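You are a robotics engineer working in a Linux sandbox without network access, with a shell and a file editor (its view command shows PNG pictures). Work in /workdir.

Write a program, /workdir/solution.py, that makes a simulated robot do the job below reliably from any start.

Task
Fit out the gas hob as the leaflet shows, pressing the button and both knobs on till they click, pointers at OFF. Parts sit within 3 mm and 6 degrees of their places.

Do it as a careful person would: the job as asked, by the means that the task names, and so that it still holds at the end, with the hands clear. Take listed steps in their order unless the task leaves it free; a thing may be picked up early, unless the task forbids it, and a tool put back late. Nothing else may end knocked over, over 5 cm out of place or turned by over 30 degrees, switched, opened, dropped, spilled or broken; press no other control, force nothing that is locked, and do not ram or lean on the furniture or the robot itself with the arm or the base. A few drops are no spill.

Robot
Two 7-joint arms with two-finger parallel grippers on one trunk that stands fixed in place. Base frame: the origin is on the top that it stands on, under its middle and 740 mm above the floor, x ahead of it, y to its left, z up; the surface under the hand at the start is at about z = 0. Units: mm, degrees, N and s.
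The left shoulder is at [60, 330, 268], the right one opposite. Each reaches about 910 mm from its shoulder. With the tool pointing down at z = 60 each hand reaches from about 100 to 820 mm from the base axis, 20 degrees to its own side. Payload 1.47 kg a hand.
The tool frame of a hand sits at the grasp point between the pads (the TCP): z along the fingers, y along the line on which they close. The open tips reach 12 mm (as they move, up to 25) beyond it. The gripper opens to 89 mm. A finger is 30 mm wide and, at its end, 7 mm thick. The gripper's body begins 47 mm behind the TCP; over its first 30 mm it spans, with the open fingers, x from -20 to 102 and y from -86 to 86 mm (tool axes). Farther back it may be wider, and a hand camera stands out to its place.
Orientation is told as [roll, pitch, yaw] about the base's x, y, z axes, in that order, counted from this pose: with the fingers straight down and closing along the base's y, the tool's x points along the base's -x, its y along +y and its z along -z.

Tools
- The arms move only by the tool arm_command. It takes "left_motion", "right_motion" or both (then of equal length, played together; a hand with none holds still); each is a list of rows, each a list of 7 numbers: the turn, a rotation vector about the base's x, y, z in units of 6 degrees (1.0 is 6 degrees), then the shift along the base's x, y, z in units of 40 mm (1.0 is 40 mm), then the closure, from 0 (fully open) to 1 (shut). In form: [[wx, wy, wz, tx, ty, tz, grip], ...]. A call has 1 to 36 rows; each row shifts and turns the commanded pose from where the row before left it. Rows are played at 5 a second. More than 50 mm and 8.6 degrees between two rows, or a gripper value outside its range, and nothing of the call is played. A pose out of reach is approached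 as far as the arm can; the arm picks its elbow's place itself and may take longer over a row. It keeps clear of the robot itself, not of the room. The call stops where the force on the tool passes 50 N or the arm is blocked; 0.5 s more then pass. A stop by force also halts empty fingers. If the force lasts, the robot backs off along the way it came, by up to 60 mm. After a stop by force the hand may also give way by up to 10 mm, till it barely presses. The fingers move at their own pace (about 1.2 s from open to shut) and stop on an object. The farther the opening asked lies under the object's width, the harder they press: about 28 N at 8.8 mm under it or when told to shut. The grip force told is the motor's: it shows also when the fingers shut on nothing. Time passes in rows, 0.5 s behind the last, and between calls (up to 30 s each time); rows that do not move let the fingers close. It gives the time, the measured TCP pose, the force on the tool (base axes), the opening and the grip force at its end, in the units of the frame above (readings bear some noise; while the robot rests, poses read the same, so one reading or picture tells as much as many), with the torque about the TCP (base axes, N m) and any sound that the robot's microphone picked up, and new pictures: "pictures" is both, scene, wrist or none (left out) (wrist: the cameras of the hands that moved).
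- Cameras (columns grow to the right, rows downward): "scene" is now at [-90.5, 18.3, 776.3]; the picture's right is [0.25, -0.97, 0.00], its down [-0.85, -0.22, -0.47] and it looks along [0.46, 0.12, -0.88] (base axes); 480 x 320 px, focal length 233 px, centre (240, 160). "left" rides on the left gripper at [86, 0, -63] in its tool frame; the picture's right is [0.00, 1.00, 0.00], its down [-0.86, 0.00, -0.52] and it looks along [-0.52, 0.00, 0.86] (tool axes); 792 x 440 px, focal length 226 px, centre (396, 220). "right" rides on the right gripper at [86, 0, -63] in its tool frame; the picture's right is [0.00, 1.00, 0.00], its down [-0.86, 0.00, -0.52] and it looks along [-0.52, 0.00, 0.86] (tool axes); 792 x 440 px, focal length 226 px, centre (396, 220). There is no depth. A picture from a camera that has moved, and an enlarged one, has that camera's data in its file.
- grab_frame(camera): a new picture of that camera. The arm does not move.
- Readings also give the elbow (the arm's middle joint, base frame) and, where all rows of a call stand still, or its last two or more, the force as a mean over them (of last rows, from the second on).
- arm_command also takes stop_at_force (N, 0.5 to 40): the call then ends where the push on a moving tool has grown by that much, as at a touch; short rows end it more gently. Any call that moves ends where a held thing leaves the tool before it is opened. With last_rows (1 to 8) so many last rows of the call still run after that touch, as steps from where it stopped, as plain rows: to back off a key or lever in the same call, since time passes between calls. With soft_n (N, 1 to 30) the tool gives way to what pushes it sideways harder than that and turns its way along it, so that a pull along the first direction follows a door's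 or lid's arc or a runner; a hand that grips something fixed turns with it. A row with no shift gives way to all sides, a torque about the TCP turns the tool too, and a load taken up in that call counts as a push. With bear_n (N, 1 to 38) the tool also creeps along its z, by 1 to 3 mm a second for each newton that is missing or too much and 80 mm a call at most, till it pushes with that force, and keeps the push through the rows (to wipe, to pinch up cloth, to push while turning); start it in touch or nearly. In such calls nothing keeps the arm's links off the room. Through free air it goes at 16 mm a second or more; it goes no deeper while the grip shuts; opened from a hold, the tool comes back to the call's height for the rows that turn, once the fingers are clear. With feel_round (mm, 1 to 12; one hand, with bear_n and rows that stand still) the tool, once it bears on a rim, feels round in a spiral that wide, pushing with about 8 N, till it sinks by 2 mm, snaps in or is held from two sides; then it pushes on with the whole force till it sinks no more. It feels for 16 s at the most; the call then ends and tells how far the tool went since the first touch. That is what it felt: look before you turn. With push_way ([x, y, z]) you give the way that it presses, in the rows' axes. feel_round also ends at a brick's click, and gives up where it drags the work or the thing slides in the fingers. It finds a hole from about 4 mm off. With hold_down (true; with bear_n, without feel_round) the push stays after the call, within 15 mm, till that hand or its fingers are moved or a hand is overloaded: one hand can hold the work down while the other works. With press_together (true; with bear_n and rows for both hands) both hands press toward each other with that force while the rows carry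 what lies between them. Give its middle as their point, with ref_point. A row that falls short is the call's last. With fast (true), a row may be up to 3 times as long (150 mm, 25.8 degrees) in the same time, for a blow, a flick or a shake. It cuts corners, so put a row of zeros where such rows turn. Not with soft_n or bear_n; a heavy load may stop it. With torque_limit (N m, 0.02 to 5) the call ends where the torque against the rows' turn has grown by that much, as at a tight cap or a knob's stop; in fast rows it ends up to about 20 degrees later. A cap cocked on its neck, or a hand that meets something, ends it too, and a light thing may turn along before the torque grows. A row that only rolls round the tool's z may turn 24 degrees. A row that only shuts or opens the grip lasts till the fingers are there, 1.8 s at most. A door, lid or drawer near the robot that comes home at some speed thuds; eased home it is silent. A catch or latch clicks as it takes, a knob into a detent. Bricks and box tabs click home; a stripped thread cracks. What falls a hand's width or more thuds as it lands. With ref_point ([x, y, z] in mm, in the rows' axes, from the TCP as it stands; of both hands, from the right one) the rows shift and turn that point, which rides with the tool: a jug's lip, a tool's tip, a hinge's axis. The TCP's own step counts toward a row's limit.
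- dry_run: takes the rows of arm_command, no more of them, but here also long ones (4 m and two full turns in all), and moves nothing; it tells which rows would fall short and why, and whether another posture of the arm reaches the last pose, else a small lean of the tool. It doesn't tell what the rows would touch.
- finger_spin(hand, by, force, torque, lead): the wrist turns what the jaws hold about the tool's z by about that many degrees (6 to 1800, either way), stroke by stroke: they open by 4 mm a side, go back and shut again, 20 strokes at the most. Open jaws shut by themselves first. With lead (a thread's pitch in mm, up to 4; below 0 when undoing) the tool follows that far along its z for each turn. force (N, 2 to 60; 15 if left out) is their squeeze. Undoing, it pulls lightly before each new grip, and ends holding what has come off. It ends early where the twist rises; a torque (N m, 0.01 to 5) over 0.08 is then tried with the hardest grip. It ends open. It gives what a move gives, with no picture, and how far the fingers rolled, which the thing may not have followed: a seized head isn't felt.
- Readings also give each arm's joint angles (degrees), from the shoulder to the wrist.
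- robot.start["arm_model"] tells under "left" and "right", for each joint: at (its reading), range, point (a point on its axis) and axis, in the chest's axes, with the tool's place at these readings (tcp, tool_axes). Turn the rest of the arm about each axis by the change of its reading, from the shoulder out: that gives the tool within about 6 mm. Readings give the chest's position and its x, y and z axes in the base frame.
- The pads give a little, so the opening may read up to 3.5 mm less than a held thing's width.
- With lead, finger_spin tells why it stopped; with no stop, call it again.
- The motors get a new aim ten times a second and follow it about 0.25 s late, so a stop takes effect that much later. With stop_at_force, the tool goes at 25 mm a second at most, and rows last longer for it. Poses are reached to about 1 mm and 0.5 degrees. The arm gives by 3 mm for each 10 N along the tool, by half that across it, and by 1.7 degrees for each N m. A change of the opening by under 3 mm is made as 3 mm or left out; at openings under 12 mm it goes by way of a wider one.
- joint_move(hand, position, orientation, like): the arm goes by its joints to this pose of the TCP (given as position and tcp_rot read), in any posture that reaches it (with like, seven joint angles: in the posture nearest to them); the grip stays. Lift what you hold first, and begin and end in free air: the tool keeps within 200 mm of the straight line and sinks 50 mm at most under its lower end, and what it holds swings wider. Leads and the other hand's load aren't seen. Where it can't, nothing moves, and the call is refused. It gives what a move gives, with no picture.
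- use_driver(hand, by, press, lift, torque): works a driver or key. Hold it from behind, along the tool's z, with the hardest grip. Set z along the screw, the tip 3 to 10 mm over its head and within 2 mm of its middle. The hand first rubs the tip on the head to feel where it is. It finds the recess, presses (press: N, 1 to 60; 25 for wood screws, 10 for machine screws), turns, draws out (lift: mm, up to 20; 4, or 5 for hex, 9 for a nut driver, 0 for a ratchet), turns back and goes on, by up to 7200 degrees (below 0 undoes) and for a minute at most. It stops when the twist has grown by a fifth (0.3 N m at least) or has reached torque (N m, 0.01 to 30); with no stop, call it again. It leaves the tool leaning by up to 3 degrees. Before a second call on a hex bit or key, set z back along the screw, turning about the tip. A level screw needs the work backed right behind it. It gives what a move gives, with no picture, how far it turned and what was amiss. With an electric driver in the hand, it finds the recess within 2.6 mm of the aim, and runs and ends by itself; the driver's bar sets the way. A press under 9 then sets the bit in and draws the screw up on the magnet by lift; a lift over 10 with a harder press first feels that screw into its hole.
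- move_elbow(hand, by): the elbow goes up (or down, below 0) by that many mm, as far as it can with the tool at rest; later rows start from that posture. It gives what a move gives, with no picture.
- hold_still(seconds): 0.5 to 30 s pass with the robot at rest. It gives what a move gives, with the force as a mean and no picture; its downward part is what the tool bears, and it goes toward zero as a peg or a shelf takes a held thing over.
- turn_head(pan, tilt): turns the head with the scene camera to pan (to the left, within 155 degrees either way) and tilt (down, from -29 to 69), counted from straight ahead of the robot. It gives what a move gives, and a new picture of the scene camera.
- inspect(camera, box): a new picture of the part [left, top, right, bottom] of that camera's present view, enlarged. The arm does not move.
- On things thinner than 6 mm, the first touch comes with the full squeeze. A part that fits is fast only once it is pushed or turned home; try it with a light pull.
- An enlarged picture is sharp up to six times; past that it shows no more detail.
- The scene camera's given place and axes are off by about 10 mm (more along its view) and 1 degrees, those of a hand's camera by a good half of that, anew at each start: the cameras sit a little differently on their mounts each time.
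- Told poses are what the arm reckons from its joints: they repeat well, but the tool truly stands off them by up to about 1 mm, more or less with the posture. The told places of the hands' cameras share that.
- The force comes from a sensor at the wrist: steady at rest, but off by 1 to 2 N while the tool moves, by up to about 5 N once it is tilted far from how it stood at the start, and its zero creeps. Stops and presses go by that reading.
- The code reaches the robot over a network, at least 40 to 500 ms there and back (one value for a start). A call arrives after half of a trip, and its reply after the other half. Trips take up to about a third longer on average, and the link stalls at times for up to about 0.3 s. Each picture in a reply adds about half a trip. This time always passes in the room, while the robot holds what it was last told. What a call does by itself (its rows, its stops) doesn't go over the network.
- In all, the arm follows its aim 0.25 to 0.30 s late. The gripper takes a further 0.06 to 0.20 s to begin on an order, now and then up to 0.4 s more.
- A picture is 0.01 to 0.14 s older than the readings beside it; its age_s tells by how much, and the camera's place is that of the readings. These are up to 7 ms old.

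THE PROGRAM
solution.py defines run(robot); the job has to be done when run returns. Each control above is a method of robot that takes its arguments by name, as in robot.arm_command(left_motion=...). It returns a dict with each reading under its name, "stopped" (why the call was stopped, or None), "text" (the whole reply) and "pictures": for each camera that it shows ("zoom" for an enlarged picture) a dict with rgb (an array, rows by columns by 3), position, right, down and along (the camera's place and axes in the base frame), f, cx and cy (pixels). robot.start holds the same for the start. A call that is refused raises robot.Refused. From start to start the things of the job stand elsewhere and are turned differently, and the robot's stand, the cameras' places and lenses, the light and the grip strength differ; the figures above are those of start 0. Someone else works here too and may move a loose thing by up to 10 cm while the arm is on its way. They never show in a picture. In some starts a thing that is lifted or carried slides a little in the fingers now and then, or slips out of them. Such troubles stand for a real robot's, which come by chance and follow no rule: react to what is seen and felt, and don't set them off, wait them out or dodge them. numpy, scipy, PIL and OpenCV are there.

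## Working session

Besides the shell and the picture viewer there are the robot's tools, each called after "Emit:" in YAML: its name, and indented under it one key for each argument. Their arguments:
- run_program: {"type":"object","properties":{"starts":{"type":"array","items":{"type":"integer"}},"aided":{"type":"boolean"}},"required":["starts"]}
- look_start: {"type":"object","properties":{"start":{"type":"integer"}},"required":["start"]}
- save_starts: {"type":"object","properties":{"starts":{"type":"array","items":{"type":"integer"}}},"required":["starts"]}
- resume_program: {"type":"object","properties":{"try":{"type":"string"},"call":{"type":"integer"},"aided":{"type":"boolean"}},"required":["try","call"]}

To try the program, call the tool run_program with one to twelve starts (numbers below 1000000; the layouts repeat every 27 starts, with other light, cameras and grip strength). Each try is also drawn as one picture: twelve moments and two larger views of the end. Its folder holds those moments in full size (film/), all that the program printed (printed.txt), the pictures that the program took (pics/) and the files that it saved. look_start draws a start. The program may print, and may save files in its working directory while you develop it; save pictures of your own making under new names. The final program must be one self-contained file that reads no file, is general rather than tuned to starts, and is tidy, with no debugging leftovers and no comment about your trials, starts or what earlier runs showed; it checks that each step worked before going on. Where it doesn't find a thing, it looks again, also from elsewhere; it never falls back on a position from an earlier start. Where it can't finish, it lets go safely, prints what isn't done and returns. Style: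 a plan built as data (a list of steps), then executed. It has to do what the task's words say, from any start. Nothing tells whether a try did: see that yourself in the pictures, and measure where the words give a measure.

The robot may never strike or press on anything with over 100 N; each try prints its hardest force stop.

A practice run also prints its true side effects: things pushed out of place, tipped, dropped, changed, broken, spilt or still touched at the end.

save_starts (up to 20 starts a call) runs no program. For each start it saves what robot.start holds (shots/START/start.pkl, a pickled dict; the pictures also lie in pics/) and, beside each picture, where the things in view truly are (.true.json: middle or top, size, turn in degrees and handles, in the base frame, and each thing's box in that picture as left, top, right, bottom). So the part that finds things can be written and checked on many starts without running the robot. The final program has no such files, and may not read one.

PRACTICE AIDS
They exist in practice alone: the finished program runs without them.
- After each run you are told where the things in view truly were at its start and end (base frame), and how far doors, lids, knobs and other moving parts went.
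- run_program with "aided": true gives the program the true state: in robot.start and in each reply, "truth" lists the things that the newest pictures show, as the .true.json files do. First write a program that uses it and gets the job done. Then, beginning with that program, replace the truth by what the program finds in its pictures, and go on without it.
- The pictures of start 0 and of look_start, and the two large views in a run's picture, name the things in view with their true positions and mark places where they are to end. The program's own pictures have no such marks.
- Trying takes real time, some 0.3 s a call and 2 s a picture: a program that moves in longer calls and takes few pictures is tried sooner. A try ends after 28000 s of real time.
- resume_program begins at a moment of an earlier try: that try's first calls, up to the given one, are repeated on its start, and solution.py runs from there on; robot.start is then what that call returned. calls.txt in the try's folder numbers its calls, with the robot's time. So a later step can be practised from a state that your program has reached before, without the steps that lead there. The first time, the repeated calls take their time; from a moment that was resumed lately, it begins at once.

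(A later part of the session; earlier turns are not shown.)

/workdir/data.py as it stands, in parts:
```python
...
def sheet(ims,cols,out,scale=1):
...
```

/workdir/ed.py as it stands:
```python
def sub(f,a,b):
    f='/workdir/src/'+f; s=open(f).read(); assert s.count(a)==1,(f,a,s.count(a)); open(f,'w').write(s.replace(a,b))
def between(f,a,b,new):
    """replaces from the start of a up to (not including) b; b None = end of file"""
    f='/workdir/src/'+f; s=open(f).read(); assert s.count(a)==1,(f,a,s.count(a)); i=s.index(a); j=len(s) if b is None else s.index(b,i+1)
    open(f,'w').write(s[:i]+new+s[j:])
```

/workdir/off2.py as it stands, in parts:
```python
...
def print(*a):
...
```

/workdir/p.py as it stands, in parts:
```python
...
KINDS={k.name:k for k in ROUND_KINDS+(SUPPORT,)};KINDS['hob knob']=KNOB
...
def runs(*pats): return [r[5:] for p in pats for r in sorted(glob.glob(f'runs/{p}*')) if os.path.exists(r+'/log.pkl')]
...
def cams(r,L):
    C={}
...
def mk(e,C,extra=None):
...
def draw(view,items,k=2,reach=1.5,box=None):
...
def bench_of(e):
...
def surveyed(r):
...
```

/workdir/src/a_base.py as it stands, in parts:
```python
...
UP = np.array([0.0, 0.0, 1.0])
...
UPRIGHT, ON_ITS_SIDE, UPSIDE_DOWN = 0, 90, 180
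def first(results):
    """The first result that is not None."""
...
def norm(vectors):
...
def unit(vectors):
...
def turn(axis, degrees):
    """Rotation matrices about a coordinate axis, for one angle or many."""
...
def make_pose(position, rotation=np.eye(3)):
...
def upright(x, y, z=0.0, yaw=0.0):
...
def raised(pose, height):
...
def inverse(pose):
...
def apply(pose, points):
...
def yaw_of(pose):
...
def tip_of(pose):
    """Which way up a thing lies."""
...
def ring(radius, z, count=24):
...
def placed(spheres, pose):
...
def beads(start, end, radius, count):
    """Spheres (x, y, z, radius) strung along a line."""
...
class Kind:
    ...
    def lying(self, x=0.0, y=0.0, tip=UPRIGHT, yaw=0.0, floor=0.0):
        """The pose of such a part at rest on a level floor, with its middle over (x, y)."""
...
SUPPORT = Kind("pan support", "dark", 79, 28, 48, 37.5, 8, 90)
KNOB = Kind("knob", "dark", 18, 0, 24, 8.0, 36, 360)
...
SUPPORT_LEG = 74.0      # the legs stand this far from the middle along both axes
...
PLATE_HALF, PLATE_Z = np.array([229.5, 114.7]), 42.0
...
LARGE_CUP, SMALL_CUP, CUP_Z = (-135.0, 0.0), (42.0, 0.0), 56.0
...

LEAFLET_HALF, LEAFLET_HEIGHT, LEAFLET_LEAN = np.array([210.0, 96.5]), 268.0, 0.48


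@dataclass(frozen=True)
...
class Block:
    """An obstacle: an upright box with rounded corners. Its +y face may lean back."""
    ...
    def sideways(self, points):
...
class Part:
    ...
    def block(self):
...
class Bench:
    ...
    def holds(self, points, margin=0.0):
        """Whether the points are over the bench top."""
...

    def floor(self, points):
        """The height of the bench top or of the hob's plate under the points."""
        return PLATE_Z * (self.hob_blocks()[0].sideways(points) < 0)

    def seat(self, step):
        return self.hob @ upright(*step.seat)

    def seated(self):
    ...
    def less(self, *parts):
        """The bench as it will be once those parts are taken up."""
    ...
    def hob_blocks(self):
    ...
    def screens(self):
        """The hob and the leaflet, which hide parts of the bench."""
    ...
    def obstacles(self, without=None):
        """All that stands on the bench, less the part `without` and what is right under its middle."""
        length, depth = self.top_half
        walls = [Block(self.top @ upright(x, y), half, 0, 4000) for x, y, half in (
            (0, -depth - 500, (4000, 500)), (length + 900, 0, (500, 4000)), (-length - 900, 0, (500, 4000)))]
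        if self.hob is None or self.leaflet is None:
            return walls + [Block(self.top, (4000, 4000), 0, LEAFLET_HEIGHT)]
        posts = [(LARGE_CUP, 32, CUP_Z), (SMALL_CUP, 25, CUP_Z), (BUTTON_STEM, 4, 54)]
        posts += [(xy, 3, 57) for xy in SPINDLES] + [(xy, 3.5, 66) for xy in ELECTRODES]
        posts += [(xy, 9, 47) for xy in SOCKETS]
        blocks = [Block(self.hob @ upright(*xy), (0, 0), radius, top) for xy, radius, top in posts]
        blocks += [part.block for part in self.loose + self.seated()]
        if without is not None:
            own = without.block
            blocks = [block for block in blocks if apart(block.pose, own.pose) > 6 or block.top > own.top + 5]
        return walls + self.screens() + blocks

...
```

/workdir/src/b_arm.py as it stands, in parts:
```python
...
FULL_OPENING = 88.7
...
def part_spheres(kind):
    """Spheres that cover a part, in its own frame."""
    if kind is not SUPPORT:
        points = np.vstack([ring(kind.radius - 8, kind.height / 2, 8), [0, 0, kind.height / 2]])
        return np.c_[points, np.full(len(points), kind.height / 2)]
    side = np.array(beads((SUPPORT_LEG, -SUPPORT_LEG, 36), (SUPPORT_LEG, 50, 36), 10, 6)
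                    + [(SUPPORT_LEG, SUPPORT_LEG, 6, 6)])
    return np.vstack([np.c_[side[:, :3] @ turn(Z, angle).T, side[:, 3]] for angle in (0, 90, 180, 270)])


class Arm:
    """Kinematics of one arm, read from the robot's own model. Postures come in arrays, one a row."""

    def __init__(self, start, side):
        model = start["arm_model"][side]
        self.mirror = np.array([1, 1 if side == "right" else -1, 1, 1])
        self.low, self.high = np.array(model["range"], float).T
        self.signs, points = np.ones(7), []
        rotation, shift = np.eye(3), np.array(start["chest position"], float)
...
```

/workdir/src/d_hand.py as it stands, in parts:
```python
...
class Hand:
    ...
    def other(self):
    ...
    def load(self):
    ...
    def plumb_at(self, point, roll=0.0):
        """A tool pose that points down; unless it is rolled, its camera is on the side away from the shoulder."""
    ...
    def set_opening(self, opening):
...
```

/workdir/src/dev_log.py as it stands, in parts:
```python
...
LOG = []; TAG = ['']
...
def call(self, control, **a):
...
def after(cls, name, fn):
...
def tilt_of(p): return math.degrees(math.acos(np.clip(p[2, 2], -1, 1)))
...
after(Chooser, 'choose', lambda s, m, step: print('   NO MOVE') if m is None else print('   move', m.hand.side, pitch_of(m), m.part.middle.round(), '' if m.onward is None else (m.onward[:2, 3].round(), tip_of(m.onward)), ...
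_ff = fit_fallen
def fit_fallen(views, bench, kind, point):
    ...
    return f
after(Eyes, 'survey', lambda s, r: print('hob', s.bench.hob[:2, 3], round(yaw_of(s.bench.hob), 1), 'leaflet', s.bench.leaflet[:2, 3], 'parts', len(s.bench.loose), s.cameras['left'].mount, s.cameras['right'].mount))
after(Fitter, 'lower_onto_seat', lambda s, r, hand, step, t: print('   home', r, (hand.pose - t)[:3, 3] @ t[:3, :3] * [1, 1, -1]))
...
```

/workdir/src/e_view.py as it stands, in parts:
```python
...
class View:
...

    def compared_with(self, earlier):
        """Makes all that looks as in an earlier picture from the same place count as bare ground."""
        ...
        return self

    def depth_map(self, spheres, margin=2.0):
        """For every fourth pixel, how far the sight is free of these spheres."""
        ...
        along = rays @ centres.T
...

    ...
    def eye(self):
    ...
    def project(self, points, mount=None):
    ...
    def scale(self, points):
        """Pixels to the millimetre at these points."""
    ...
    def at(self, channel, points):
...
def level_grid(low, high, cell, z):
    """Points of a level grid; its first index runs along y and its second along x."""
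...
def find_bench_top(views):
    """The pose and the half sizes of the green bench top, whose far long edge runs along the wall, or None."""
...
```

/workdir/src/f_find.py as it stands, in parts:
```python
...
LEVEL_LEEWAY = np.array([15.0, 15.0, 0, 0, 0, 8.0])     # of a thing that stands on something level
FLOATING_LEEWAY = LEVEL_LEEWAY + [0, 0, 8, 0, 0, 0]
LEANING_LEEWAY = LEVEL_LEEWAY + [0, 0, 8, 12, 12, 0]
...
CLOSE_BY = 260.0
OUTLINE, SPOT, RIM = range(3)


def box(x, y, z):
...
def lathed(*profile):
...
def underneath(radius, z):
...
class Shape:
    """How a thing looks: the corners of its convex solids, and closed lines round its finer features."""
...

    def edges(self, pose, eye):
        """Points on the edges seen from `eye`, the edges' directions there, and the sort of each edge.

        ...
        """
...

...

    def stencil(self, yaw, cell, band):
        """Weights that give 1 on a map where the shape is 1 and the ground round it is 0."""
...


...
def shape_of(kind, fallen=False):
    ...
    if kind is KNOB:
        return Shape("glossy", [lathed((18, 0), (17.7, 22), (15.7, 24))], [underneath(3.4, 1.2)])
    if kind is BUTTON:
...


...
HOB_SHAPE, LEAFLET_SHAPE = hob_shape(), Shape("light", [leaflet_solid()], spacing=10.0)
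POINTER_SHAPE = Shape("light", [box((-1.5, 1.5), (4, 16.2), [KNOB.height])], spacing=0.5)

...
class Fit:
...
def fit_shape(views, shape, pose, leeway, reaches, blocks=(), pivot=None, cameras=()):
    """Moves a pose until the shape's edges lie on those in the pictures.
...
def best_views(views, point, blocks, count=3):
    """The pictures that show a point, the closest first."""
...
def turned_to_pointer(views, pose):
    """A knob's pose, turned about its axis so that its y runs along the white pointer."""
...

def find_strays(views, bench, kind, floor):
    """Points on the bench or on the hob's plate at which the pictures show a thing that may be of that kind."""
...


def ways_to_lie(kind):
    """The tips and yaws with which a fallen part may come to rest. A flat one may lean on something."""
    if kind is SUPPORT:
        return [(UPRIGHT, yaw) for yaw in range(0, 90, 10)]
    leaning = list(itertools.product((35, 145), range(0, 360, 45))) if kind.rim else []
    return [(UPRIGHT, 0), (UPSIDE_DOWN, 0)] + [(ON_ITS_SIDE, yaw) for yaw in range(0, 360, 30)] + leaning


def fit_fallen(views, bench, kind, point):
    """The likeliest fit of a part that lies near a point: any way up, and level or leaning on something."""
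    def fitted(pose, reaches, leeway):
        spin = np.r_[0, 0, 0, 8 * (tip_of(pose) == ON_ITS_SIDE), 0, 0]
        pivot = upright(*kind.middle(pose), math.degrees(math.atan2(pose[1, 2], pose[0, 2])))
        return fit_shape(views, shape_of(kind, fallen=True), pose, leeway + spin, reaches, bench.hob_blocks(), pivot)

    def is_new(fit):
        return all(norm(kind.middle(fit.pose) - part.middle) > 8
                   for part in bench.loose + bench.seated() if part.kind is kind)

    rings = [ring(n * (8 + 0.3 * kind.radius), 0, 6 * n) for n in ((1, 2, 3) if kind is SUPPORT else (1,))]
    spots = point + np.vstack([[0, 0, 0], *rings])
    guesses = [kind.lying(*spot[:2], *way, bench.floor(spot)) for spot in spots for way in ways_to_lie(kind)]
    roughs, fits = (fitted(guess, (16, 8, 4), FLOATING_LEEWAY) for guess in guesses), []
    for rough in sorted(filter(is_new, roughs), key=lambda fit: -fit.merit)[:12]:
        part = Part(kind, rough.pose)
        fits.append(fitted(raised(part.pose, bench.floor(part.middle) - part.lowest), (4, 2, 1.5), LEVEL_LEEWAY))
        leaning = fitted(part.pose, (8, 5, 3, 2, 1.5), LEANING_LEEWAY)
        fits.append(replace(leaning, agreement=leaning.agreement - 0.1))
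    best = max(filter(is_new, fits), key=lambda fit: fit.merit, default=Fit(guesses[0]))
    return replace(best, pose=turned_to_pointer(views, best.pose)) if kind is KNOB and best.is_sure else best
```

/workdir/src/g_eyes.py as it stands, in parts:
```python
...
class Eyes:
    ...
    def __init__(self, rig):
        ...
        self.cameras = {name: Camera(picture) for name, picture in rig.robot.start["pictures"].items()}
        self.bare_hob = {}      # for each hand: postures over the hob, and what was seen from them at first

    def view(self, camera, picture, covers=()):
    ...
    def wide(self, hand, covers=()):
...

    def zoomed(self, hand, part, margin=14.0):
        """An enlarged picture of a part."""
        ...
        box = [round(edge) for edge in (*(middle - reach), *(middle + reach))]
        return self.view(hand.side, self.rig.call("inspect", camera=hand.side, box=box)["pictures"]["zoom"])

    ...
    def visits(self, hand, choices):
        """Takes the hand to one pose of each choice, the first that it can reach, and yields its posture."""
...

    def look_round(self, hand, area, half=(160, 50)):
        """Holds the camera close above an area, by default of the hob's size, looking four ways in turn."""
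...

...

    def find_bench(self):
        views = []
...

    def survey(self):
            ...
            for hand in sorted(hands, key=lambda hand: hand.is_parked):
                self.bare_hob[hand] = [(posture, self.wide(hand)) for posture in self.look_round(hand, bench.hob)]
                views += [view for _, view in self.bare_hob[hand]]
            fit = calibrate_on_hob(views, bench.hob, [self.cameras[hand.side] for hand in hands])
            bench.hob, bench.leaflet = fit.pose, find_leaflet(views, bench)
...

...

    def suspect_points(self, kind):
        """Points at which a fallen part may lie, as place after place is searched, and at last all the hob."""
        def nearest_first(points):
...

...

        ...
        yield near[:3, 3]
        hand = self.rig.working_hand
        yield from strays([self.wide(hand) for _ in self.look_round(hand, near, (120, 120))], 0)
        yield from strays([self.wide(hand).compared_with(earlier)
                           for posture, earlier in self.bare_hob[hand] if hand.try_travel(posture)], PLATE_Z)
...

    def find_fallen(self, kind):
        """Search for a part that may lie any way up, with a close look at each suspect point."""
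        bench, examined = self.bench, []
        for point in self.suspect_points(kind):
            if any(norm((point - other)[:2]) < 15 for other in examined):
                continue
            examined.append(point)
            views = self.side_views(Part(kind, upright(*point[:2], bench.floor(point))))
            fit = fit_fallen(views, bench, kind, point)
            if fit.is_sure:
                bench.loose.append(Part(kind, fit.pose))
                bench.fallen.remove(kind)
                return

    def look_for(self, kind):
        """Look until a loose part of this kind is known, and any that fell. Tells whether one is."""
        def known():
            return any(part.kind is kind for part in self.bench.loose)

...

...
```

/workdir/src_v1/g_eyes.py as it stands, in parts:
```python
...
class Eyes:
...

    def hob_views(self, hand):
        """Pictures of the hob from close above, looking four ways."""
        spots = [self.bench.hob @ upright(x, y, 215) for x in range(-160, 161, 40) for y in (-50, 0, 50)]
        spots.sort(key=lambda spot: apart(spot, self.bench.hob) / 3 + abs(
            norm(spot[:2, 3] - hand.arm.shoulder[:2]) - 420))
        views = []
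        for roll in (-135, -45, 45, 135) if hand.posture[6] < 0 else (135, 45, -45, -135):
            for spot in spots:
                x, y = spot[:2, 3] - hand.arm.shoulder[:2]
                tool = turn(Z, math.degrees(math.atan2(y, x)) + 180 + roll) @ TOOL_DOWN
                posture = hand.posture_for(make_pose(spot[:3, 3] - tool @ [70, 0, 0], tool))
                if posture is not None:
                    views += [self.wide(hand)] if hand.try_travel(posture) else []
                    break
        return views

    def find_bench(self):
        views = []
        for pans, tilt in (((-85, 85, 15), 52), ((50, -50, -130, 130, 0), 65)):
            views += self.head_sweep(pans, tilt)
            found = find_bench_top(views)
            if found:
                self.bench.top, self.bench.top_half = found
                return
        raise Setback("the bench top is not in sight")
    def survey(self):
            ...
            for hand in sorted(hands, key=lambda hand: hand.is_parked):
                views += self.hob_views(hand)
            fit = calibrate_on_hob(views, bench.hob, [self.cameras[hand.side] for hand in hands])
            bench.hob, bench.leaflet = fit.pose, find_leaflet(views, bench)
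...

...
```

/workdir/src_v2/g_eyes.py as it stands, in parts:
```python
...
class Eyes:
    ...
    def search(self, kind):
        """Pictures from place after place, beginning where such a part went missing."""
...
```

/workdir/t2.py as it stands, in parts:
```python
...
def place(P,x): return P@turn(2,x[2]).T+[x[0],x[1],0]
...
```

View /workdir/v/a.png

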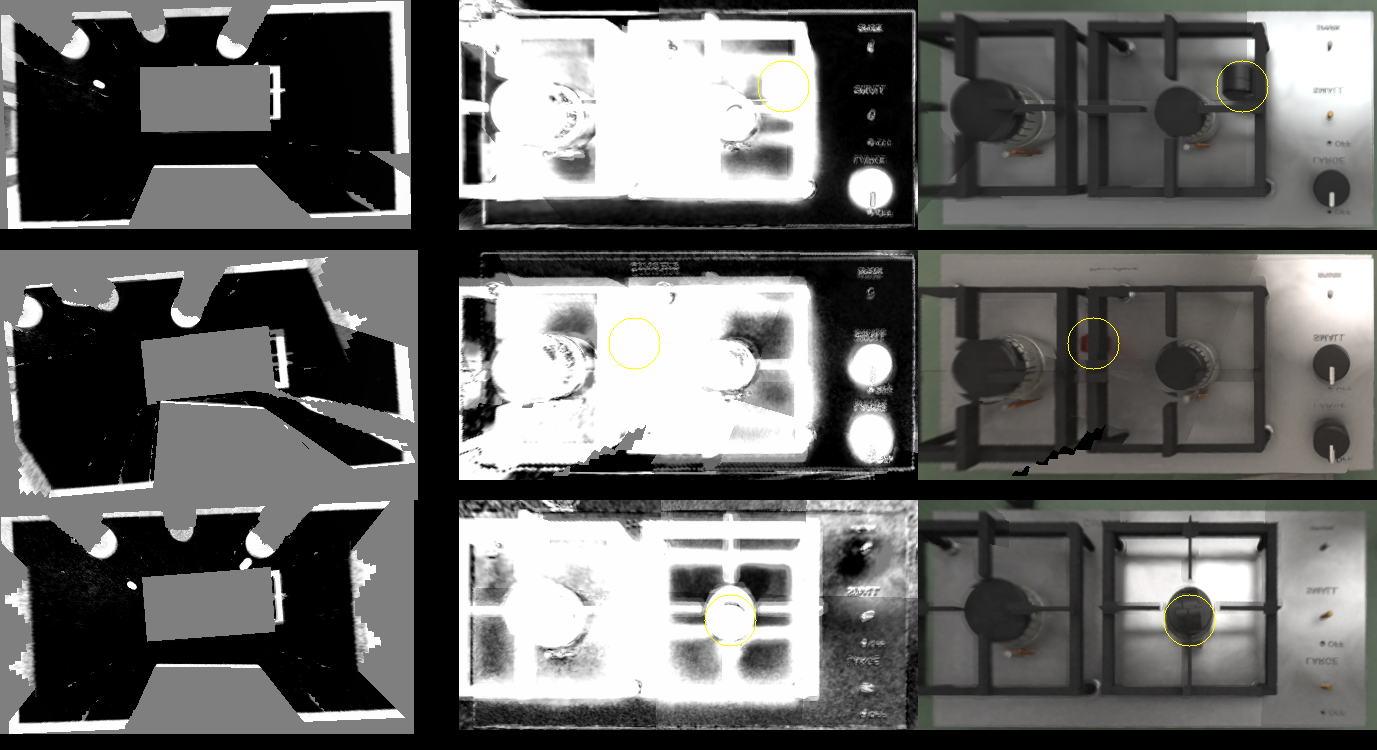

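```bash
cd /workdir && cp -r src src_v3 && cat > x.py <<'E'
from ed import *
between('a_base.py','    def floor(self, points):','    def seat(','''    def floors(self, point):
        """The heights on which a thing can rest there: the bench or the plate, and a burner."""
        burners = [(self.hob @ upright(*cup), CUP_Z) for cup in (LARGE_CUP, SMALL_CUP)]
        burners += [(part.pose, part.block.top) for part in self.seated() if part.kind is not SUPPORT]
        tops = [top for pose, top in burners if norm(pose[:2, 3] - point[:2]) < 25]
        return [PLATE_Z * (self.hob_blocks()[0].sideways(point) < 0)] + sorted(tops)[-1:]

''')
sub('a_base.py','''        walls = [Block(self.top @ upright(x, y), half, 0, 4000) for x, y, half in (
            (0, -depth - 500, (4000, 500)), (length + 900, 0, (500, 4000)), (-length - 900, 0, (500, 4000)))]
''','''        walls = [Block(self.top @ upright(0, 0, 0, yaw) @ upright(distance + 4000, 0), (4000, 4000), 0, 4000)
                 for yaw, distance in ((-90, depth), (0, length + END_ROOM), (180, length + END_ROOM))]
''')
sub('a_base.py','''LEAFLET_HALF, LEAFLET_HEIGHT, LEAFLET_LEAN = np.array([210.0, 96.5]), 268.0, 0.48
''','''LEAFLET_HALF, LEAFLET_HEIGHT, LEAFLET_LEAN = np.array([210.0, 96.5]), 268.0, 0.48
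END_ROOM = 140.0        # a wall may stand this far beyond either end of the bench
''')
between('e_view.py','    def compared_with(','    def depth_map','')
sub('b_arm.py','''class Arm:''','''def bar_spheres():
    """Spheres that closely cover a pan support's bars, to tell what these hide."""
    side = np.array(beads((SUPPORT_LEG, -SUPPORT_LEG, 33), (SUPPORT_LEG, 68, 33), 6, 24)
                    + beads((29, 0, 44), (SUPPORT_LEG, 0, 44), 5, 9))
    return np.vstack([placed(side, upright(0, 0, 0, yaw)) for yaw in range(0, 360, 90)])


class Arm:''')
sub('b_arm.py','np.vstack([np.c_[side[:, :3] @ turn(Z, angle).T, side[:, 3]] for angle in (0, 90, 180, 270)])','np.vstack([placed(side, upright(0, 0, 0, yaw)) for yaw in range(0, 360, 90)])')
between('f_find.py','def find_strays(',None,'''def ways_to_lie(kind):
    """The tips and yaws with which a fallen part may come to rest. A flat one may lean on something."""
    if kind is SUPPORT:
        return [(UPRIGHT, yaw) for yaw in range(0, 90, 10)]
    leaning = list(itertools.product((35, 145), range(0, 360, 45))) if kind.rim else []
    return [(UPRIGHT, 0), (UPSIDE_DOWN, 0)] + [(ON_ITS_SIDE, yaw) for yaw in range(0, 360, 30)] + leaning


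@dataclass
class FallenSearch:
    """Searches pictures for a part that may lie any way up, level or leaning on something."""
    views: list
    bench: Bench
    kind: Kind

    def fitted(self, pose, reaches, leeway):
        middle, blocks = self.kind.middle(pose), self.bench.hob_blocks()
        rolling = np.r_[0, 0, 0, 8 * (tip_of(pose) == ON_ITS_SIDE), 0, 0]
        pivot = upright(*middle, math.degrees(math.atan2(pose[Y, Z], pose[X, Z])))
        return fit_shape(self.views, shape_of(self.kind, fallen=True), pose, leeway + rolling, reaches, blocks, pivot)

    def is_possible(self, fit, slack):
        """Whether the fit is not one of a known part, and sinks into neither the bench nor the hob."""
        corners = apply(fit.pose, np.vstack(shape_of(self.kind, fallen=True).solids))
        known = [part for part in self.bench.loose + self.bench.seated()
                 if (part.kind is SUPPORT) == (self.kind is SUPPORT)]
        return (np.minimum(corners[:, 2], self.bench.hob_blocks()[1].distance(corners - 2 * UP)).min() > -slack
                and all(norm(self.kind.middle(fit.pose) - part.middle) > 8 for part in known))

    def refined(self, rough):
        """A level fit and a leaning one; the freer fit counts for less."""
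        part = Part(self.kind, rough.pose)
        floor = min(self.bench.floors(part.middle) + [0], key=lambda floor: abs(floor - part.lowest))
        leaning = self.fitted(part.pose, (8, 5, 3, 2, 1.5), LEANING_LEEWAY)
        return (self.fitted(raised(part.pose, floor - part.lowest), (4, 2, 1.5), LEVEL_LEEWAY),
                replace(leaning, agreement=leaning.agreement - 0.1))

    def fits_from(self, spots, ways):
        """The fits that begin at these spots, the likeliest first."""
        roughs = [self.fitted(self.kind.lying(*spot[:2], *way, floor), (16, 8, 4), FLOATING_LEEWAY)
                  for spot in spots for floor in self.bench.floors(spot) for way in ways]
        roughs = self.thinned([rough for rough in roughs if self.is_possible(rough, 9)], 8)[:24]
        return self.thinned([fit for rough in roughs for fit in self.refined(rough) if self.is_possible(fit, 3)], 1)

    def thinned(self, fits, count):
        """The fits, the likeliest first, with no more than so many at any one place."""
        kept = []
        for fit in sorted(fits, key=lambda fit: -fit.merit)[:200]:
            if sum(norm(self.kind.middle(fit.pose) - self.kind.middle(other.pose)) < 20 for other in kept) < count:
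                kept.append(fit)
        return kept

    def suspects(self, middle, radius=190.0):
        """Points in a wide area that are worth a close look."""
        def is_covered(spot):
            points = spot + ring(9, self.bench.floors(spot)[0] + 9, 6)
            views = best_views(self.views, points.mean(0), self.bench.screens())
            return views and np.mean([view.at(view.bench, points).min() for view in views]) < 0.5

        spots = level_grid(middle[:2] - radius, middle[:2] + radius, 18 + 0.2 * self.kind.radius, 0).reshape(-1, 3)
        spots = spots[(norm(spots[:, :2] - middle[:2]) < radius) & self.bench.holds(spots)]
        fits = self.fits_from(spots if self.kind is SUPPORT else filter(is_covered, spots), ways_to_lie(self.kind)[::2])
        return [self.kind.middle(fit.pose) for fit in fits[:3] if fit.sureness > 0.4]

    def identify(self, point):
        """The pose of the part, if it surely lies at that point, or None."""
        fits = self.fits_from([point, *(point + ring(8, 0, 3))], ways_to_lie(self.kind))
        if not fits or not fits[0].is_sure:
            return None
        return turned_to_pointer(self.views, fits[0].pose) if self.kind is KNOB else fits[0].pose

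''')
sub('g_eyes.py','''        self.bare_hob = {}      # for each hand: postures over the hob, and what was seen from them at first
''','')
sub('g_eyes.py','''                self.bare_hob[hand] = [(posture, self.wide(hand)) for posture in self.look_round(hand, bench.hob)]
                views += [view for _, view in self.bare_hob[hand]]
''','''                views += self.hob_views(hand)
''')
sub('g_eyes.py','''        hand = self.rig.working_hand
        views = [self.wide(hand) for _ in self.look_round(hand, self.bench.hob)]
''','''        views = self.hob_views(self.rig.working_hand)
''')
sub('g_eyes.py','def zoomed(self, hand, part, margin=14.0):','def zoomed(self, hand, part, margin=14.0, covers=()):')
sub('g_eyes.py','''        return self.view(hand.side, self.rig.call("inspect", camera=hand.side, box=box)["pictures"]["zoom"])''','''        picture = self.rig.call("inspect", camera=hand.side, box=box)["pictures"]["zoom"]
        return self.view(hand.side, picture, covers)''')
between('g_eyes.py','    def look_round(','    def find_bench(','''    def hob_views(self, hand):
        """Pictures from close above the hob, looking four ways in turn."""
        hob = self.bench.hob
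        spots = sorted(apply(hob, box(range(-160, 161, 40), (-50, 0, 50), [215])), key=lambda spot: (
            norm(spot[:2] - hob[:2, 3]) / 3 + abs(norm(spot[:2] - hand.arm.shoulder[:2]) - 420)))
        choices = [[hand.plumb_at(spot, roll) @ upright(-70, 0) for spot in spots]
                   for roll in hand.nearest_first(-135, -45, 45, 135)]
        return [self.wide(hand) for _ in self.visits(hand, choices)]

    def go_round(self, point):
        """Holds a camera on three sides of a point in turn, if the hands get there, and yields its hand."""
        count = 0
        for hand in sorted(self.rig.hands, key=lambda hand: norm(point - hand.arm.shoulder) + 250 * hand.is_parked):
            choices = [[hand.plumb_at(point + height * UP, roll + more) @ upright(back, 0)
                        for back in (0, 60, -60, 130) for height in (130, 190) for more in (0, 30, -30)]
                       for roll in hand.nearest_first(-110, 0, 110)]
            hand.set_opening(FULL_OPENING)
            for _ in self.visits(hand, choices):
                count += 1
                yield hand
            if count > 1:
                return

''')
between('g_eyes.py','    def suspect_points(','    def look_for(','''    def find_fallen(self, kind):
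        """Search the bench area by area, from where the part was lost, with a close look at each suspect."""
        bench, near = self.bench, self.bench.last_seen.get(kind, self.bench.top)[:3, 3]
        areas = apply(bench.top, level_grid(120 - bench.top_half, bench.top_half - 60, 220, 0).reshape(-1, 3))
        bars = [placed(bar_spheres(), part.pose) for part in bench.loose + bench.seated() if part.kind is SUPPORT]
        for area in [near, *sorted(areas, key=lambda area: norm(area - near))]:
            views = [self.wide(hand, bars) for hand in self.go_round(area + (bench.floors(area)[0] + 20) * UP)]
            for point in FallenSearch(views, bench, kind).suspects(area):
                suspect = Part(kind, make_pose(point - kind.height / 2 * UP))
                views = [self.zoomed(hand, suspect, 25, bars) for hand in self.go_round(point)]
                pose = FallenSearch(views, bench, kind).identify(point)
                if pose is not None:
                    bench.loose.append(Part(kind, pose))
                    bench.fallen.remove(kind)
                    return

''')
between('dev_log.py','_ff = fit_fallen',"after(Eyes, 'survey'",'''_ff = FallenSearch.fits_from
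def fits_from(self, spots, ways):
    t0 = time.time(); spots = list(spots); fits = _ff(self, spots, ways); kind = self.kind; fr = sys._getframe(1); by = fr.f_code.co_name; point = fr.f_locals.get('point', fr.f_locals.get('middle'))
    T = {(tuple(t['centre']), t.get('tilt')) for e in LOG[-3:] for t in e['truth'] or [] if 'centre' in t and t['name'].endswith(kind.name) and norm((t['centre'] - point)[:2]) < 200}
    print('  ', by, point[:2].round(), 'pic', len(LOG) - 1, len(self.views), *[f'-> {kind.middle(f.pose).round()} tilt {tilt_of(f.pose):.0f} {f.sureness:.2f}' for f in fits[:3 if by == 'suspects' else 1] if f.sureness > .35], *T, f'{time.time() - t0:.0f}s')
    LOG[-1]['examined' if by == 'identify' else 'scouted'] = (kind.name, point, len(self.views))
    return fits
FallenSearch.fits_from = fits_from
''')
E
python3 x.py
cat > ev3.py <<'E'
from p import *
import copy
from multiprocessing import Pool
def cases(key,*pats):
    for r in runs(*pats):
        L=load(r);C=cams(r,L)
        for i,e in enumerate(L):
            if key in e and e[key][2]:
                name,point,n=e[key];C={k:copy.copy(c) for k,c in C.items()};b=bench_of(e)
                for x in L[i-n+1:i+1]:C[x['camera']].mount=x['mount']
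                T=[t for x in L[i-n+1:i+1] for t in x['truth'] or [] if 'centre' in t and t['name'].endswith(name) and norm((t['centre']-point)[:2])<(70 if key=='examined' else 190)]
                bars=np.vstack([np.zeros((0,4))]+[placed(bar_spheres(),p.pose) for p in b.loose+b.seated() if p.kind is SUPPORT])
                yield r,i,KINDS[name],point,(lambda L=L,C=C,i=i,n=n,bars=bars:[mk(x,C,bars) for x in L[i-n+1:i+1]]),b,T[-1] if T else None
def crop(v,items,c,k=2,half=50):
    im=draw(v,items,k);u=(v.project(c)*k);h=int(half*v.scale(c)*k)
    return cv2.resize(cv2.getRectSubPix(im,(2*h,2*h),tuple(map(float,u))),(400,400),interpolation=cv2.INTER_AREA)
def job(k):
    r,i,kind,point,mv,b,T=CS[k];V=mv();t=time.time();c=np.array(T['centre'])+[3,-3,0]
    F=FallenSearch(V,b,kind).fits_from([c,*(c+ring(8,0,3))],ways_to_lie(kind));f=F[0] if F else Fit(np.eye(4));m=kind.middle(f.pose)
    bad=f.sureness<.68 or norm(m-T['centre'])>3 or abs(T.get('tilt',0)-tilt_of(f.pose))>5
    return bad,f'{r} {i} {kind.name} sure {f.sureness:.2f} sight {f.in_sight:.2f} tilt {tilt_of(f.pose):.0f} / {T.get("tilt")} {(m-T["centre"]).round()} {time.time()-t:.1f}s',[crop(v,[(shape_of(kind,True),f.pose)],c) for v in (V*3)[:3]] if bad else []
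if __name__=='__main__':
    CS=[c for c in cases('examined',*sys.argv[1:]) if c[-1]];ims=[]
    with Pool(2) as P_:
        for bad,l,im in P_.imap(job,range(len(CS))):
            if bad:print(l,flush=True);ims+=im
    print(len(CS),'cases')
    if ims: sheet(ims[:12],3,'v/a.png',.8)
E
python3 ev3.py 029 030 031
```

```text
030_start8 56 knob sure 0.78 sight 1.00 tilt 180 / 0 [-1. -0.  0.] 1.0s
031_start4 83 small burner cap sure 0.66 sight 1.00 tilt 171 / 172 [-0. -0. -0.] 1.8s
74 cases
```

View /workdir/v/a.png

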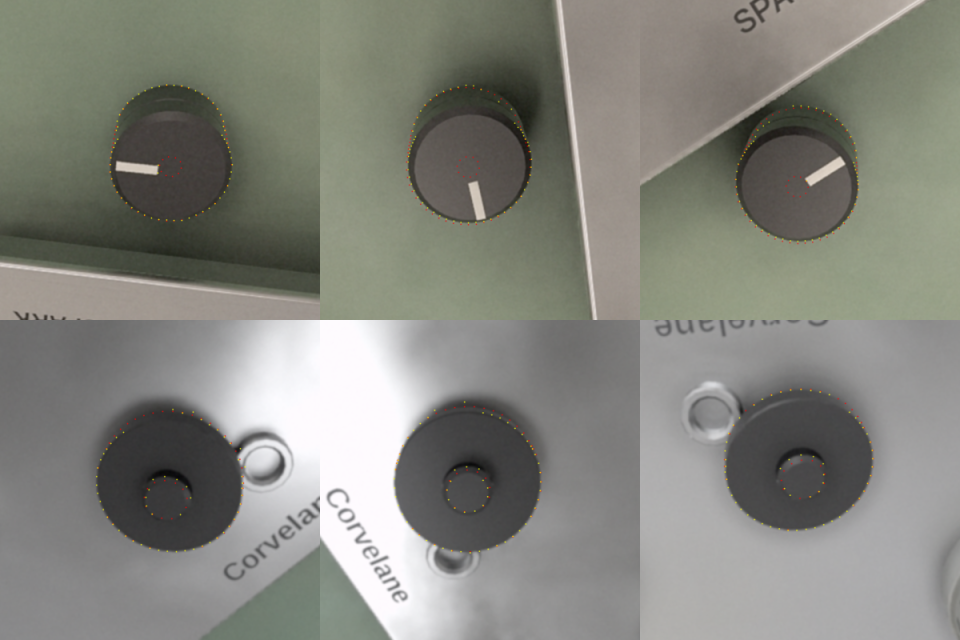

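```bash
cd /workdir && cat > x.py <<'E'
from ed import *
sub('f_find.py','''        return Shape("glossy", [lathed((18, 0), (17.7, 22), (15.7, 24))], [underneath(3.4, 1.2)])''',
'''        return Shape("glossy", [lathed((18, 0), (17.7, 22), (15.7, 24))], [underneath(3.4, 1.2)],
                     [POINTER] if fallen else ())''')
sub('f_find.py','''[box((-1.5, 1.5), (4, 16.2), [KNOB.height])], spacing''','''[POINTER], spacing''')
sub('f_find.py','''OUTLINE, SPOT, RIM = range(3)
''','''OUTLINE, SPOT, RIM = range(3)
POINTER = np.array([(x, y, KNOB.height) for x, y in ((-1.5, 4), (1.5, 4), (1.5, 16.2), (-1.5, 16.2))])
''')
sub('f_find.py','''        part = Part(self.kind, rough.pose)
''','''        part = Part(self.kind, turned_to_pointer(self.views, rough.pose) if self.kind is KNOB else rough.pose)
''')
sub('f_find.py','''        if not fits or not fits[0].is_sure:
            return None
        return turned_to_pointer(self.views, fits[0].pose) if self.kind is KNOB else fits[0].pose
''','''        return fits[0].pose if fits and fits[0].is_sure else None
''')
sub('f_find.py','if self.is_possible(rough, 9)], 8)[:24]','if rough.agreement and self.is_possible(rough, 9)], 8)[:24]')
E
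python3 x.py; python3 ev3.py 029 030 031; cat > x.py <<'E'
from ev3 import *
def job(a):
    r,i0,true=a
    L,C,_,SV=surveyed(r);b=bench_of(L[i0]);name,point,_=L[i0]['examined'];kind=KINDS[name]
    bars=np.vstack([np.zeros((0,4))]+[placed(bar_spheres(),p.pose) for p in b.loose+b.seated() if p.kind is SUPPORT])
    W=[e for i,e in enumerate(L) if i>i0 and e['by'][0]=='wide' and 'spin' not in e['by']][:4]
    V=[mk(e,C,bars) for e in W];t=time.time();S=FallenSearch(V,b,kind);out=[];old=S.fits_from
    def ff(*a): F=old(*a);out.extend(f'{kind.middle(f.pose).round()} {f.sureness:.2f}' for f in F[:4]);return F
    S.fits_from=ff;S.suspects(point);return r,name,true,out,round(time.time()-t)
with Pool(2) as P_:
    for o in P_.imap(job,[('031_start0',148,(279,111,60)),('031_start10',146,(242,446,53)),('031_start3',106,(332,63,94)),('031_start0',23,(276,243,52)),('031_start10',22,(113,101,10)),('031_start4',51,(376,486,53)),('029_start0',23,(294,200,58))]):print(*o)
E
python3 x.py
```

```text
031_start4 83 small burner cap sure 0.66 sight 1.00 tilt 171 / 172 [-0. -0. -0.] 1.7s
74 cases
031_start0 knob (279, 111, 60) ['[277. 111.  60.] 0.89', '[321. 160.  94.] 0.45', '[365. 263.  60.] 0.38', '[304. 156.  60.] 0.36'] 9
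031_start10 spark button (242, 446, 53) ['[241. 446.  53.] 0.87', '[300. 522.  53.] 0.63', '[342. 437.  55.] 0.53', '[363. 212.  53.] 0.42'] 14
031_start3 knob (332, 63, 94) ['[332.  63.  94.] 0.57', '[261.  -2.  60.] 0.42', '[260.  33.  60.] 0.39', '[434. 131.  18.] 0.33'] 12
031_start0 small burner crown (276, 243, 52) ['[150. 303.  21.] 0.47', '[303. 338.  57.] 0.41', '[197. 249.  63.] 0.40', '[191. 311.  57.] 0.39'] 55
031_start10 small burner crown (113, 101, 10) ['[202.  63.  16.] 0.80', '[110. 314.  23.] 0.39', '[ 95. 298.  23.] 0.36', '[ 16. 299.  23.] 0.30'] 19
031_start4 small burner cap (376, 486, 53) ['[376. 486.  51.] 0.81', '[335. 620.  25.] 0.50', '[536. 631.  23.] 0.45', '[464. 512.  65.] 0.39'] 22
029_start0 small burner crown (294, 200, 58) ['[192. 291.  58.] 0.52', '[314. 161.  63.] 0.39', '[144. 301.  19.] 0.36', '[190. 312.  57.] 0.34'] 55
```

```bash
cd /workdir && cat > x.py <<'E'
from ev3 import *
ims=[]
for r,i0,i1,true in [('031_start0',23,54,(276,243,52)),('031_start10',22,29,(113,101,10)),('029_start0',23,23,(294,200,58))]:
    L,C,_,SV=surveyed(r);b=bench_of(L[i0]);name,point,_=L[i0]['examined'];kind=KINDS[name];c=np.array(true,float)
    pose=FallenSearch([mk(e,C) for e in L[i1-2:i1+1]],b,kind).identify(c)
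    W=[e for i,e in enumerate(L) if i>i0 and e['by'][0]=='wide' and 'spin' not in e['by']][:4]
    V=[mk(e,C) for e in W];S=FallenSearch(V,b,kind);f=S.fitted(pose,(4,2,1.5),LEVEL_LEEWAY)
    print(f.sureness,S.fitted(pose,(16,8,4),FLOATING_LEEWAY).sureness,[round(v.scale(c),2) for v in V])
    ims+=[crop(v,[],c) for v in V]
sheet(ims,4,'v/a.png',.6)
E
python3 x.py
```

```text
0.6901375059269799 0.0 [np.float64(0.77), np.float64(0.74), np.float64(0.75), np.float64(0.78)]
0.9925373134328357 0.9888059701492536 [np.float64(0.81), np.float64(0.82), np.float64(0.82), np.float64(0.81)]
0.6187683284457479 0.5601092896174863 [np.float64(0.86), np.float64(0.82), np.float64(0.83), np.float64(0.87)]
```

View /workdir/v/a.png

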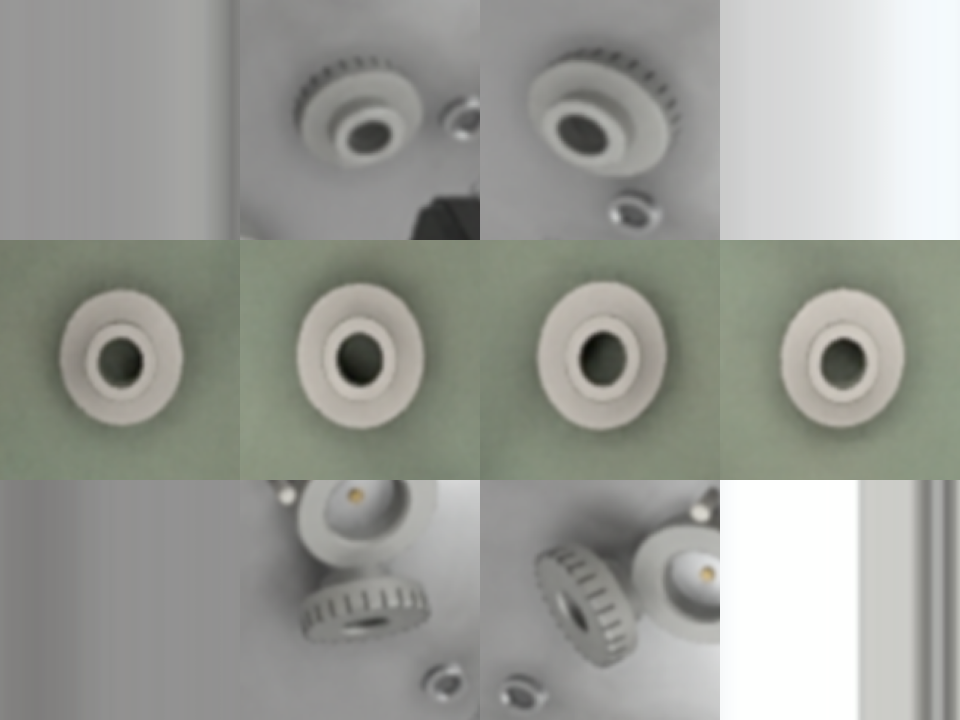

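```bash
cd /workdir && cat > x.py <<'E'
from ed import *
between('f_find.py','    def edges(self, pose, eye):','    def stencil(','''    def along(self, loop):
        """Points spaced along a closed line, and the line's directions there."""
        spans = np.roll(loop, -1, 0) - loop
        counts = np.maximum(np.round(norm(spans) / self.spacing), 1).astype(int)
        side = np.repeat(np.arange(len(counts)), counts)
        shares = (np.arange(len(side)) - (np.cumsum(counts) - counts)[side] + 0.5) / counts[side]
        return loop[side] + shares[:, None] * spans[side], unit(spans[side])

    @functools.cached_property
    def markings(self):
        """Rows of point, direction, normal and sort. A line runs counterclockwise round its normal."""
        rows = [np.zeros((0, 10))]
        for sort, loop in [(SPOT, spot) for spot in self.spots] + [(RIM, rim) for rim in self.rims]:
            points, ways = self.along(loop)
            normal = unit(np.cross(loop, np.roll(loop, -1, 0)).sum(0))
            rows.append(np.c_[points, ways, np.tile([*normal, sort], (len(points), 1))])
        return np.vstack(rows)

    def outline(self, pose, eye):
        """Points on the outline seen from `eye`, and its directions there."""
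        ahead = unit(pose[:3, 3] - eye) if np.abs(self.solids[0]).max() < 50 else -UP
        right = unit(np.cross(ahead, [0.1, 1, 0.2]))
        to_eye = inverse(make_pose(eye, np.c_[right, np.cross(right, ahead), -ahead])) @ pose

        def flat(points):
            seen = apply(to_eye, points).astype(np.float32)
            return seen[:, :2] / np.maximum(-seen[:, 2:], 1)

        hulls = [solid[cv2.convexHull(flat(solid), returnPoints=False).ravel()] for solid in self.solids]
        lines = [self.along(hull) for hull in hulls]
        points, ways = map(np.vstack, zip(*lines))
        owner = np.repeat(np.arange(len(hulls)), [len(line) for line, _ in lines])
        keep, seen, depths = np.ones(len(points), bool), flat(points), -apply(to_eye, points)[:, 2]
        for index, corners in enumerate(map(flat, hulls)):
            outward = unit(np.roll(corners, -1, 0) - corners) @ [[0, -1], [1, 0]]
            keep &= (owner == index) | ((seen @ outward.T - (corners * outward).sum(1)).max(1) * depths > 1)
        return points[keep], ways[keep]

    def edges(self, pose, eye):
        """Points on the edges seen from `eye`, the edges' directions there, and the sort of each edge."""
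        (points, ways), marks = self.outline(pose, eye), self.markings
        marks = marks[(unit(apply(inverse(pose), eye) - marks[:, :3]) * marks[:, 6:9]).sum(1) > 0.25]
        sorts = np.r_[np.full(len(points), OUTLINE), marks[:, 9].astype(int)]
        return np.vstack([points, marks[:, :3]]), np.vstack([ways, marks[:, 3:6]]), sorts

''')
between('f_find.py','def ways_to_lie(kind):','@dataclass\nclass FallenSearch','''def ways_to_lie(kind, step):
    """The tips and yaws with which a fallen part may come to rest. A flat one may lean on something."""
    if kind is SUPPORT:
        return [(UPRIGHT, yaw) for yaw in range(0, 90, step // 4)]
    leaning = list(itertools.product((35, 145), range(0, 360, step * 3 // 2))) if kind.rim else []
    return [(UPRIGHT, 0), (UPSIDE_DOWN, 0)] + [(ON_ITS_SIDE, yaw) for yaw in range(0, 360, step)] + leaning


''')
sub('f_find.py','ways_to_lie(self.kind)[::2]','ways_to_lie(self.kind, 60)')
sub('f_find.py','ways_to_lie(self.kind))','ways_to_lie(self.kind, 30))')
sub('f_find.py','floor), (16, 8, 4), FLOATING','floor), (12, 7, 4), FLOATING')
sub('g_eyes.py','''            views = [self.wide(hand, bars) for hand in self.go_round(area + (bench.floors(area)[0] + 20) * UP)]
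            for point in FallenSearch(views, bench, kind).suspects(area):
                suspect = Part(kind, make_pose(point - kind.height / 2 * UP))
                views = [self.zoomed(hand, suspect, 25, bars) for hand in self.go_round(point)]
                pose = FallenSearch(views, bench, kind).identify(point)
''','''            for point in self.search(kind, np.r_[area[:2], bench.floors(area)[0] + 20], 140).suspects(area):
                pose = self.search(kind, point, 25).identify(point)
''')
sub('g_eyes.py','''        bars = [placed(bar_spheres(), part.pose) for part in bench.loose + bench.seated() if part.kind is SUPPORT]
''','')
sub('g_eyes.py','''    def find_fallen(self, kind):''','''    def search(self, kind, point, margin):
        """A search in pictures that show a part at that point, with a margin round it."""
        bench, suspect = self.bench, Part(kind, make_pose(point - kind.height / 2 * UP))
        bars = [placed(bar_spheres(), part.pose) for part in bench.loose + bench.seated() if part.kind is SUPPORT]
        return FallenSearch([self.zoomed(hand, suspect, margin, bars) for hand in self.go_round(point)], bench, kind)

    def find_fallen(self, kind):''')
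E
python3 x.py; sed -i 's/ways_to_lie(kind))/ways_to_lie(kind,30))/' ev3.py; python3 ev3.py 029 030 031; cat > ev4.py <<'E'
from ev3 import *
def job(a):
    r,i0,true=a
    L,C,_,SV=surveyed(r);b=bench_of(L[i0]);name,point,_=L[i0]['examined'];kind=KINDS[name]
    bars=np.vstack([np.zeros((0,4))]+[placed(bar_spheres(),p.pose) for p in b.loose+b.seated() if p.kind is SUPPORT])
    W=[e for i,e in enumerate(L) if i>i0 and e['by'][0]=='wide' and 'spin' not in e['by']][:4]
    V=[mk(e,C,bars) for e in W];t=time.time();S=FallenSearch(V,b,kind);out=[];old=S.fits_from
    def ff(*a): F=old(*a);out.extend(f'{kind.middle(f.pose).round()} {f.sureness:.2f}' for f in F[:4]);return F
    S.fits_from=ff;S.suspects(point);return r,name,true,out,round(time.time()-t)
with Pool(2) as P_:
    for o in P_.imap(job,[('031_start0',148,(279,111,60)),('031_start10',146,(242,446,53)),('031_start3',106,(332,63,94)),('031_start0',23,(276,243,52)),('031_start10',22,(113,101,10)),('031_start4',51,(376,486,53)),('029_start0',23,(294,200,58))]):print(*o)
E
python3 ev4.py
```

```text
030_start4 64 spark button sure 0.54 sight 1.00 tilt 83 / 0 [-1. -0. -0.] 1.8s
031_start4 83 small burner cap sure 0.68 sight 1.00 tilt 171 / 172 [-0. -0. -0.] 1.7s
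74 cases
031_start0 knob (279, 111, 60) ['[277. 111.  60.] 0.87', '[321. 160.  94.] 0.43', '[366. 261.  60.] 0.34', '[304. 156.  60.] 0.36'] 9
031_start10 spark button (242, 446, 53) ['[300. 521.  53.] 0.66', '[345. 438.  53.] 0.48', '[279. 215.  53.] 0.38', '[362. 212.  53.] 0.41'] 15
031_start3 knob (332, 63, 94) ['[330.  58.  88.] 0.37', '[261.  33.  62.] 0.37', '[339.  57.  60.] 0.32', '[337. 114.  78.] 0.30'] 13
031_start0 small burner crown (276, 243, 52) ['[308. 353.  52.] 0.47', '[150. 301.  21.] 0.45', '[191. 296.  57.] 0.42', '[312. 162.  66.] 0.33'] 36
031_start10 small burner crown (113, 101, 10) ['[ 21. 294.  23.] 0.41', '[110. 315.  23.] 0.41', '[ 93. 303.  21.] 0.36', '[ 63. 287.  21.] 0.36'] 13
031_start4 small burner cap (376, 486, 53) ['[376. 485.  52.] 0.85', '[331. 625.  17.] 0.55', '[526. 624.  50.] 0.48', '[535. 631.  23.] 0.46'] 20
029_start0 small burner crown (294, 200, 58) ['[314. 162.  63.] 0.46', '[308. 353.  52.] 0.46', '[190. 316.  58.] 0.40', '[189. 291.  56.] 0.39'] 34
```

```bash
cd /workdir && cat > x.py <<'E'
from p import *
for r in runs('027','030','031'):
    L,C,b,SV=surveyed(r);V=[mk(e,C) for e in L if e['camera']=='scene']
    def rel(top,half):
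        q=inverse(top)@b.leaflet;return np.r_[half,q[:2,3]].round()
    before=rel(b.top,b.top_half)
    f=fit_shape(V,HOB_SHAPE,b.hob,np.zeros(6),(30,16,10,6,4),cameras=[C['scene']])
    top,half=find_bench_top(V);d=inverse(top)@b.top
    print(r,f'{f.agreement:.2f} {f.in_sight:.2f}',C['scene'].mount.round(1),before[:2],half.round(),'old back edge beyond new',round(-d[1,3]+b.top_half[1]-half[1]),'left',round(d[0,3]+b.top_half[0]-half[0]),round(yaw_of(d),1))
E
python3 x.py
```

```text
027_start1 0.86 0.44 [ -5.2  -1.4 -26.9  -1.1   0.2   0. ] [821. 436.] [799. 424.] old back edge beyond new 22 left 25 -0.2
027_start16 0.79 0.43 [ -3.6  -2.9 -19.7   0.1  -0.5  -1. ] [781. 420.] [791. 422.] old back edge beyond new 3 left -26 -1.1
027_start17 0.94 0.39 [ 1.5 -3.   4.9  0.4  1.   0.2] [788. 431.] [799. 422.] old back edge beyond new -4 left -5 0.5
027_start18 0.89 0.28 [-1.4 -4.8 -6.5  0.2  1.  -0.6] [796. 436.] [799. 426.] old back edge beyond new 2 left 13 1.5
027_start19 0.81 0.29 [ 7.7  3.9 13.8  0.6  0.1 -0. ] [807. 436.] [805. 427.] old back edge beyond new 2 left -11 0.1
027_start20 0.95 0.34 [-1.  -1.   0.8 -0.1  0.1 -0.2] [799. 426.] [799. 427.] old back edge beyond new -2 left -2 0.2
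030_start10 0.82 0.28 [ 1.   1.1  0.3 -0.   0.4  0.7] [799. 426.] [796. 426.] old back edge beyond new -4 left 11 0.7
030_start2 0.98 0.35 [-2.8  1.4  2.5 -0.6  0.4 -0.1] [822. 436.] [802. 425.] old back edge beyond new 22 left 25 -0.1
030_start4 0.97 0.27 [ 3.3  0.2 -0.3  0.3 -0.1 -0. ] [778. 427.] [788. 427.] old back edge beyond new -3 left -15 -0.0
030_start7 0.53 0.32 [ 1.3 -3.5 -3.7  0.4  0.7 -0.1] [793. 414.] [817. 422.] old back edge beyond new -6 left 9 -0.4
030_start8 0.97 0.26 [-0.3 -0.8 -1.9 -0.2  0.1 -1. ] [798. 437.] [795. 425.] old back edge beyond new 16 left 4 -0.5
030_start9 0.92 0.43 [-1.4  0.7 -1.6  0.3 -0.3 -0.2] [782. 421.] [793. 425.] old back edge beyond new -3 left -22 -0.3
031_start0 0.86 0.33 [-2.1  1.   7.6  0.2  0.2  0.3] [806. 428.] [804. 426.] old back edge beyond new -2 left 4 0.3
031_start10 0.82 0.28 [ 1.   1.1  0.2 -0.   0.4  0.7] [799. 426.] [796. 426.] old back edge beyond new -4 left 11 0.7
031_start3 0.98 0.35 [ 4.8  5.9  0.3 -0.1  0.   0.9] [809. 434.] [798. 426.] old back edge beyond new 19 left 20 0.8
031_start4 0.97 0.27 [ 3.3 -0.1 -0.3  0.3 -0.1 -0. ] [778. 427.] [788. 427.] old back edge beyond new -4 left -15 0.2
```

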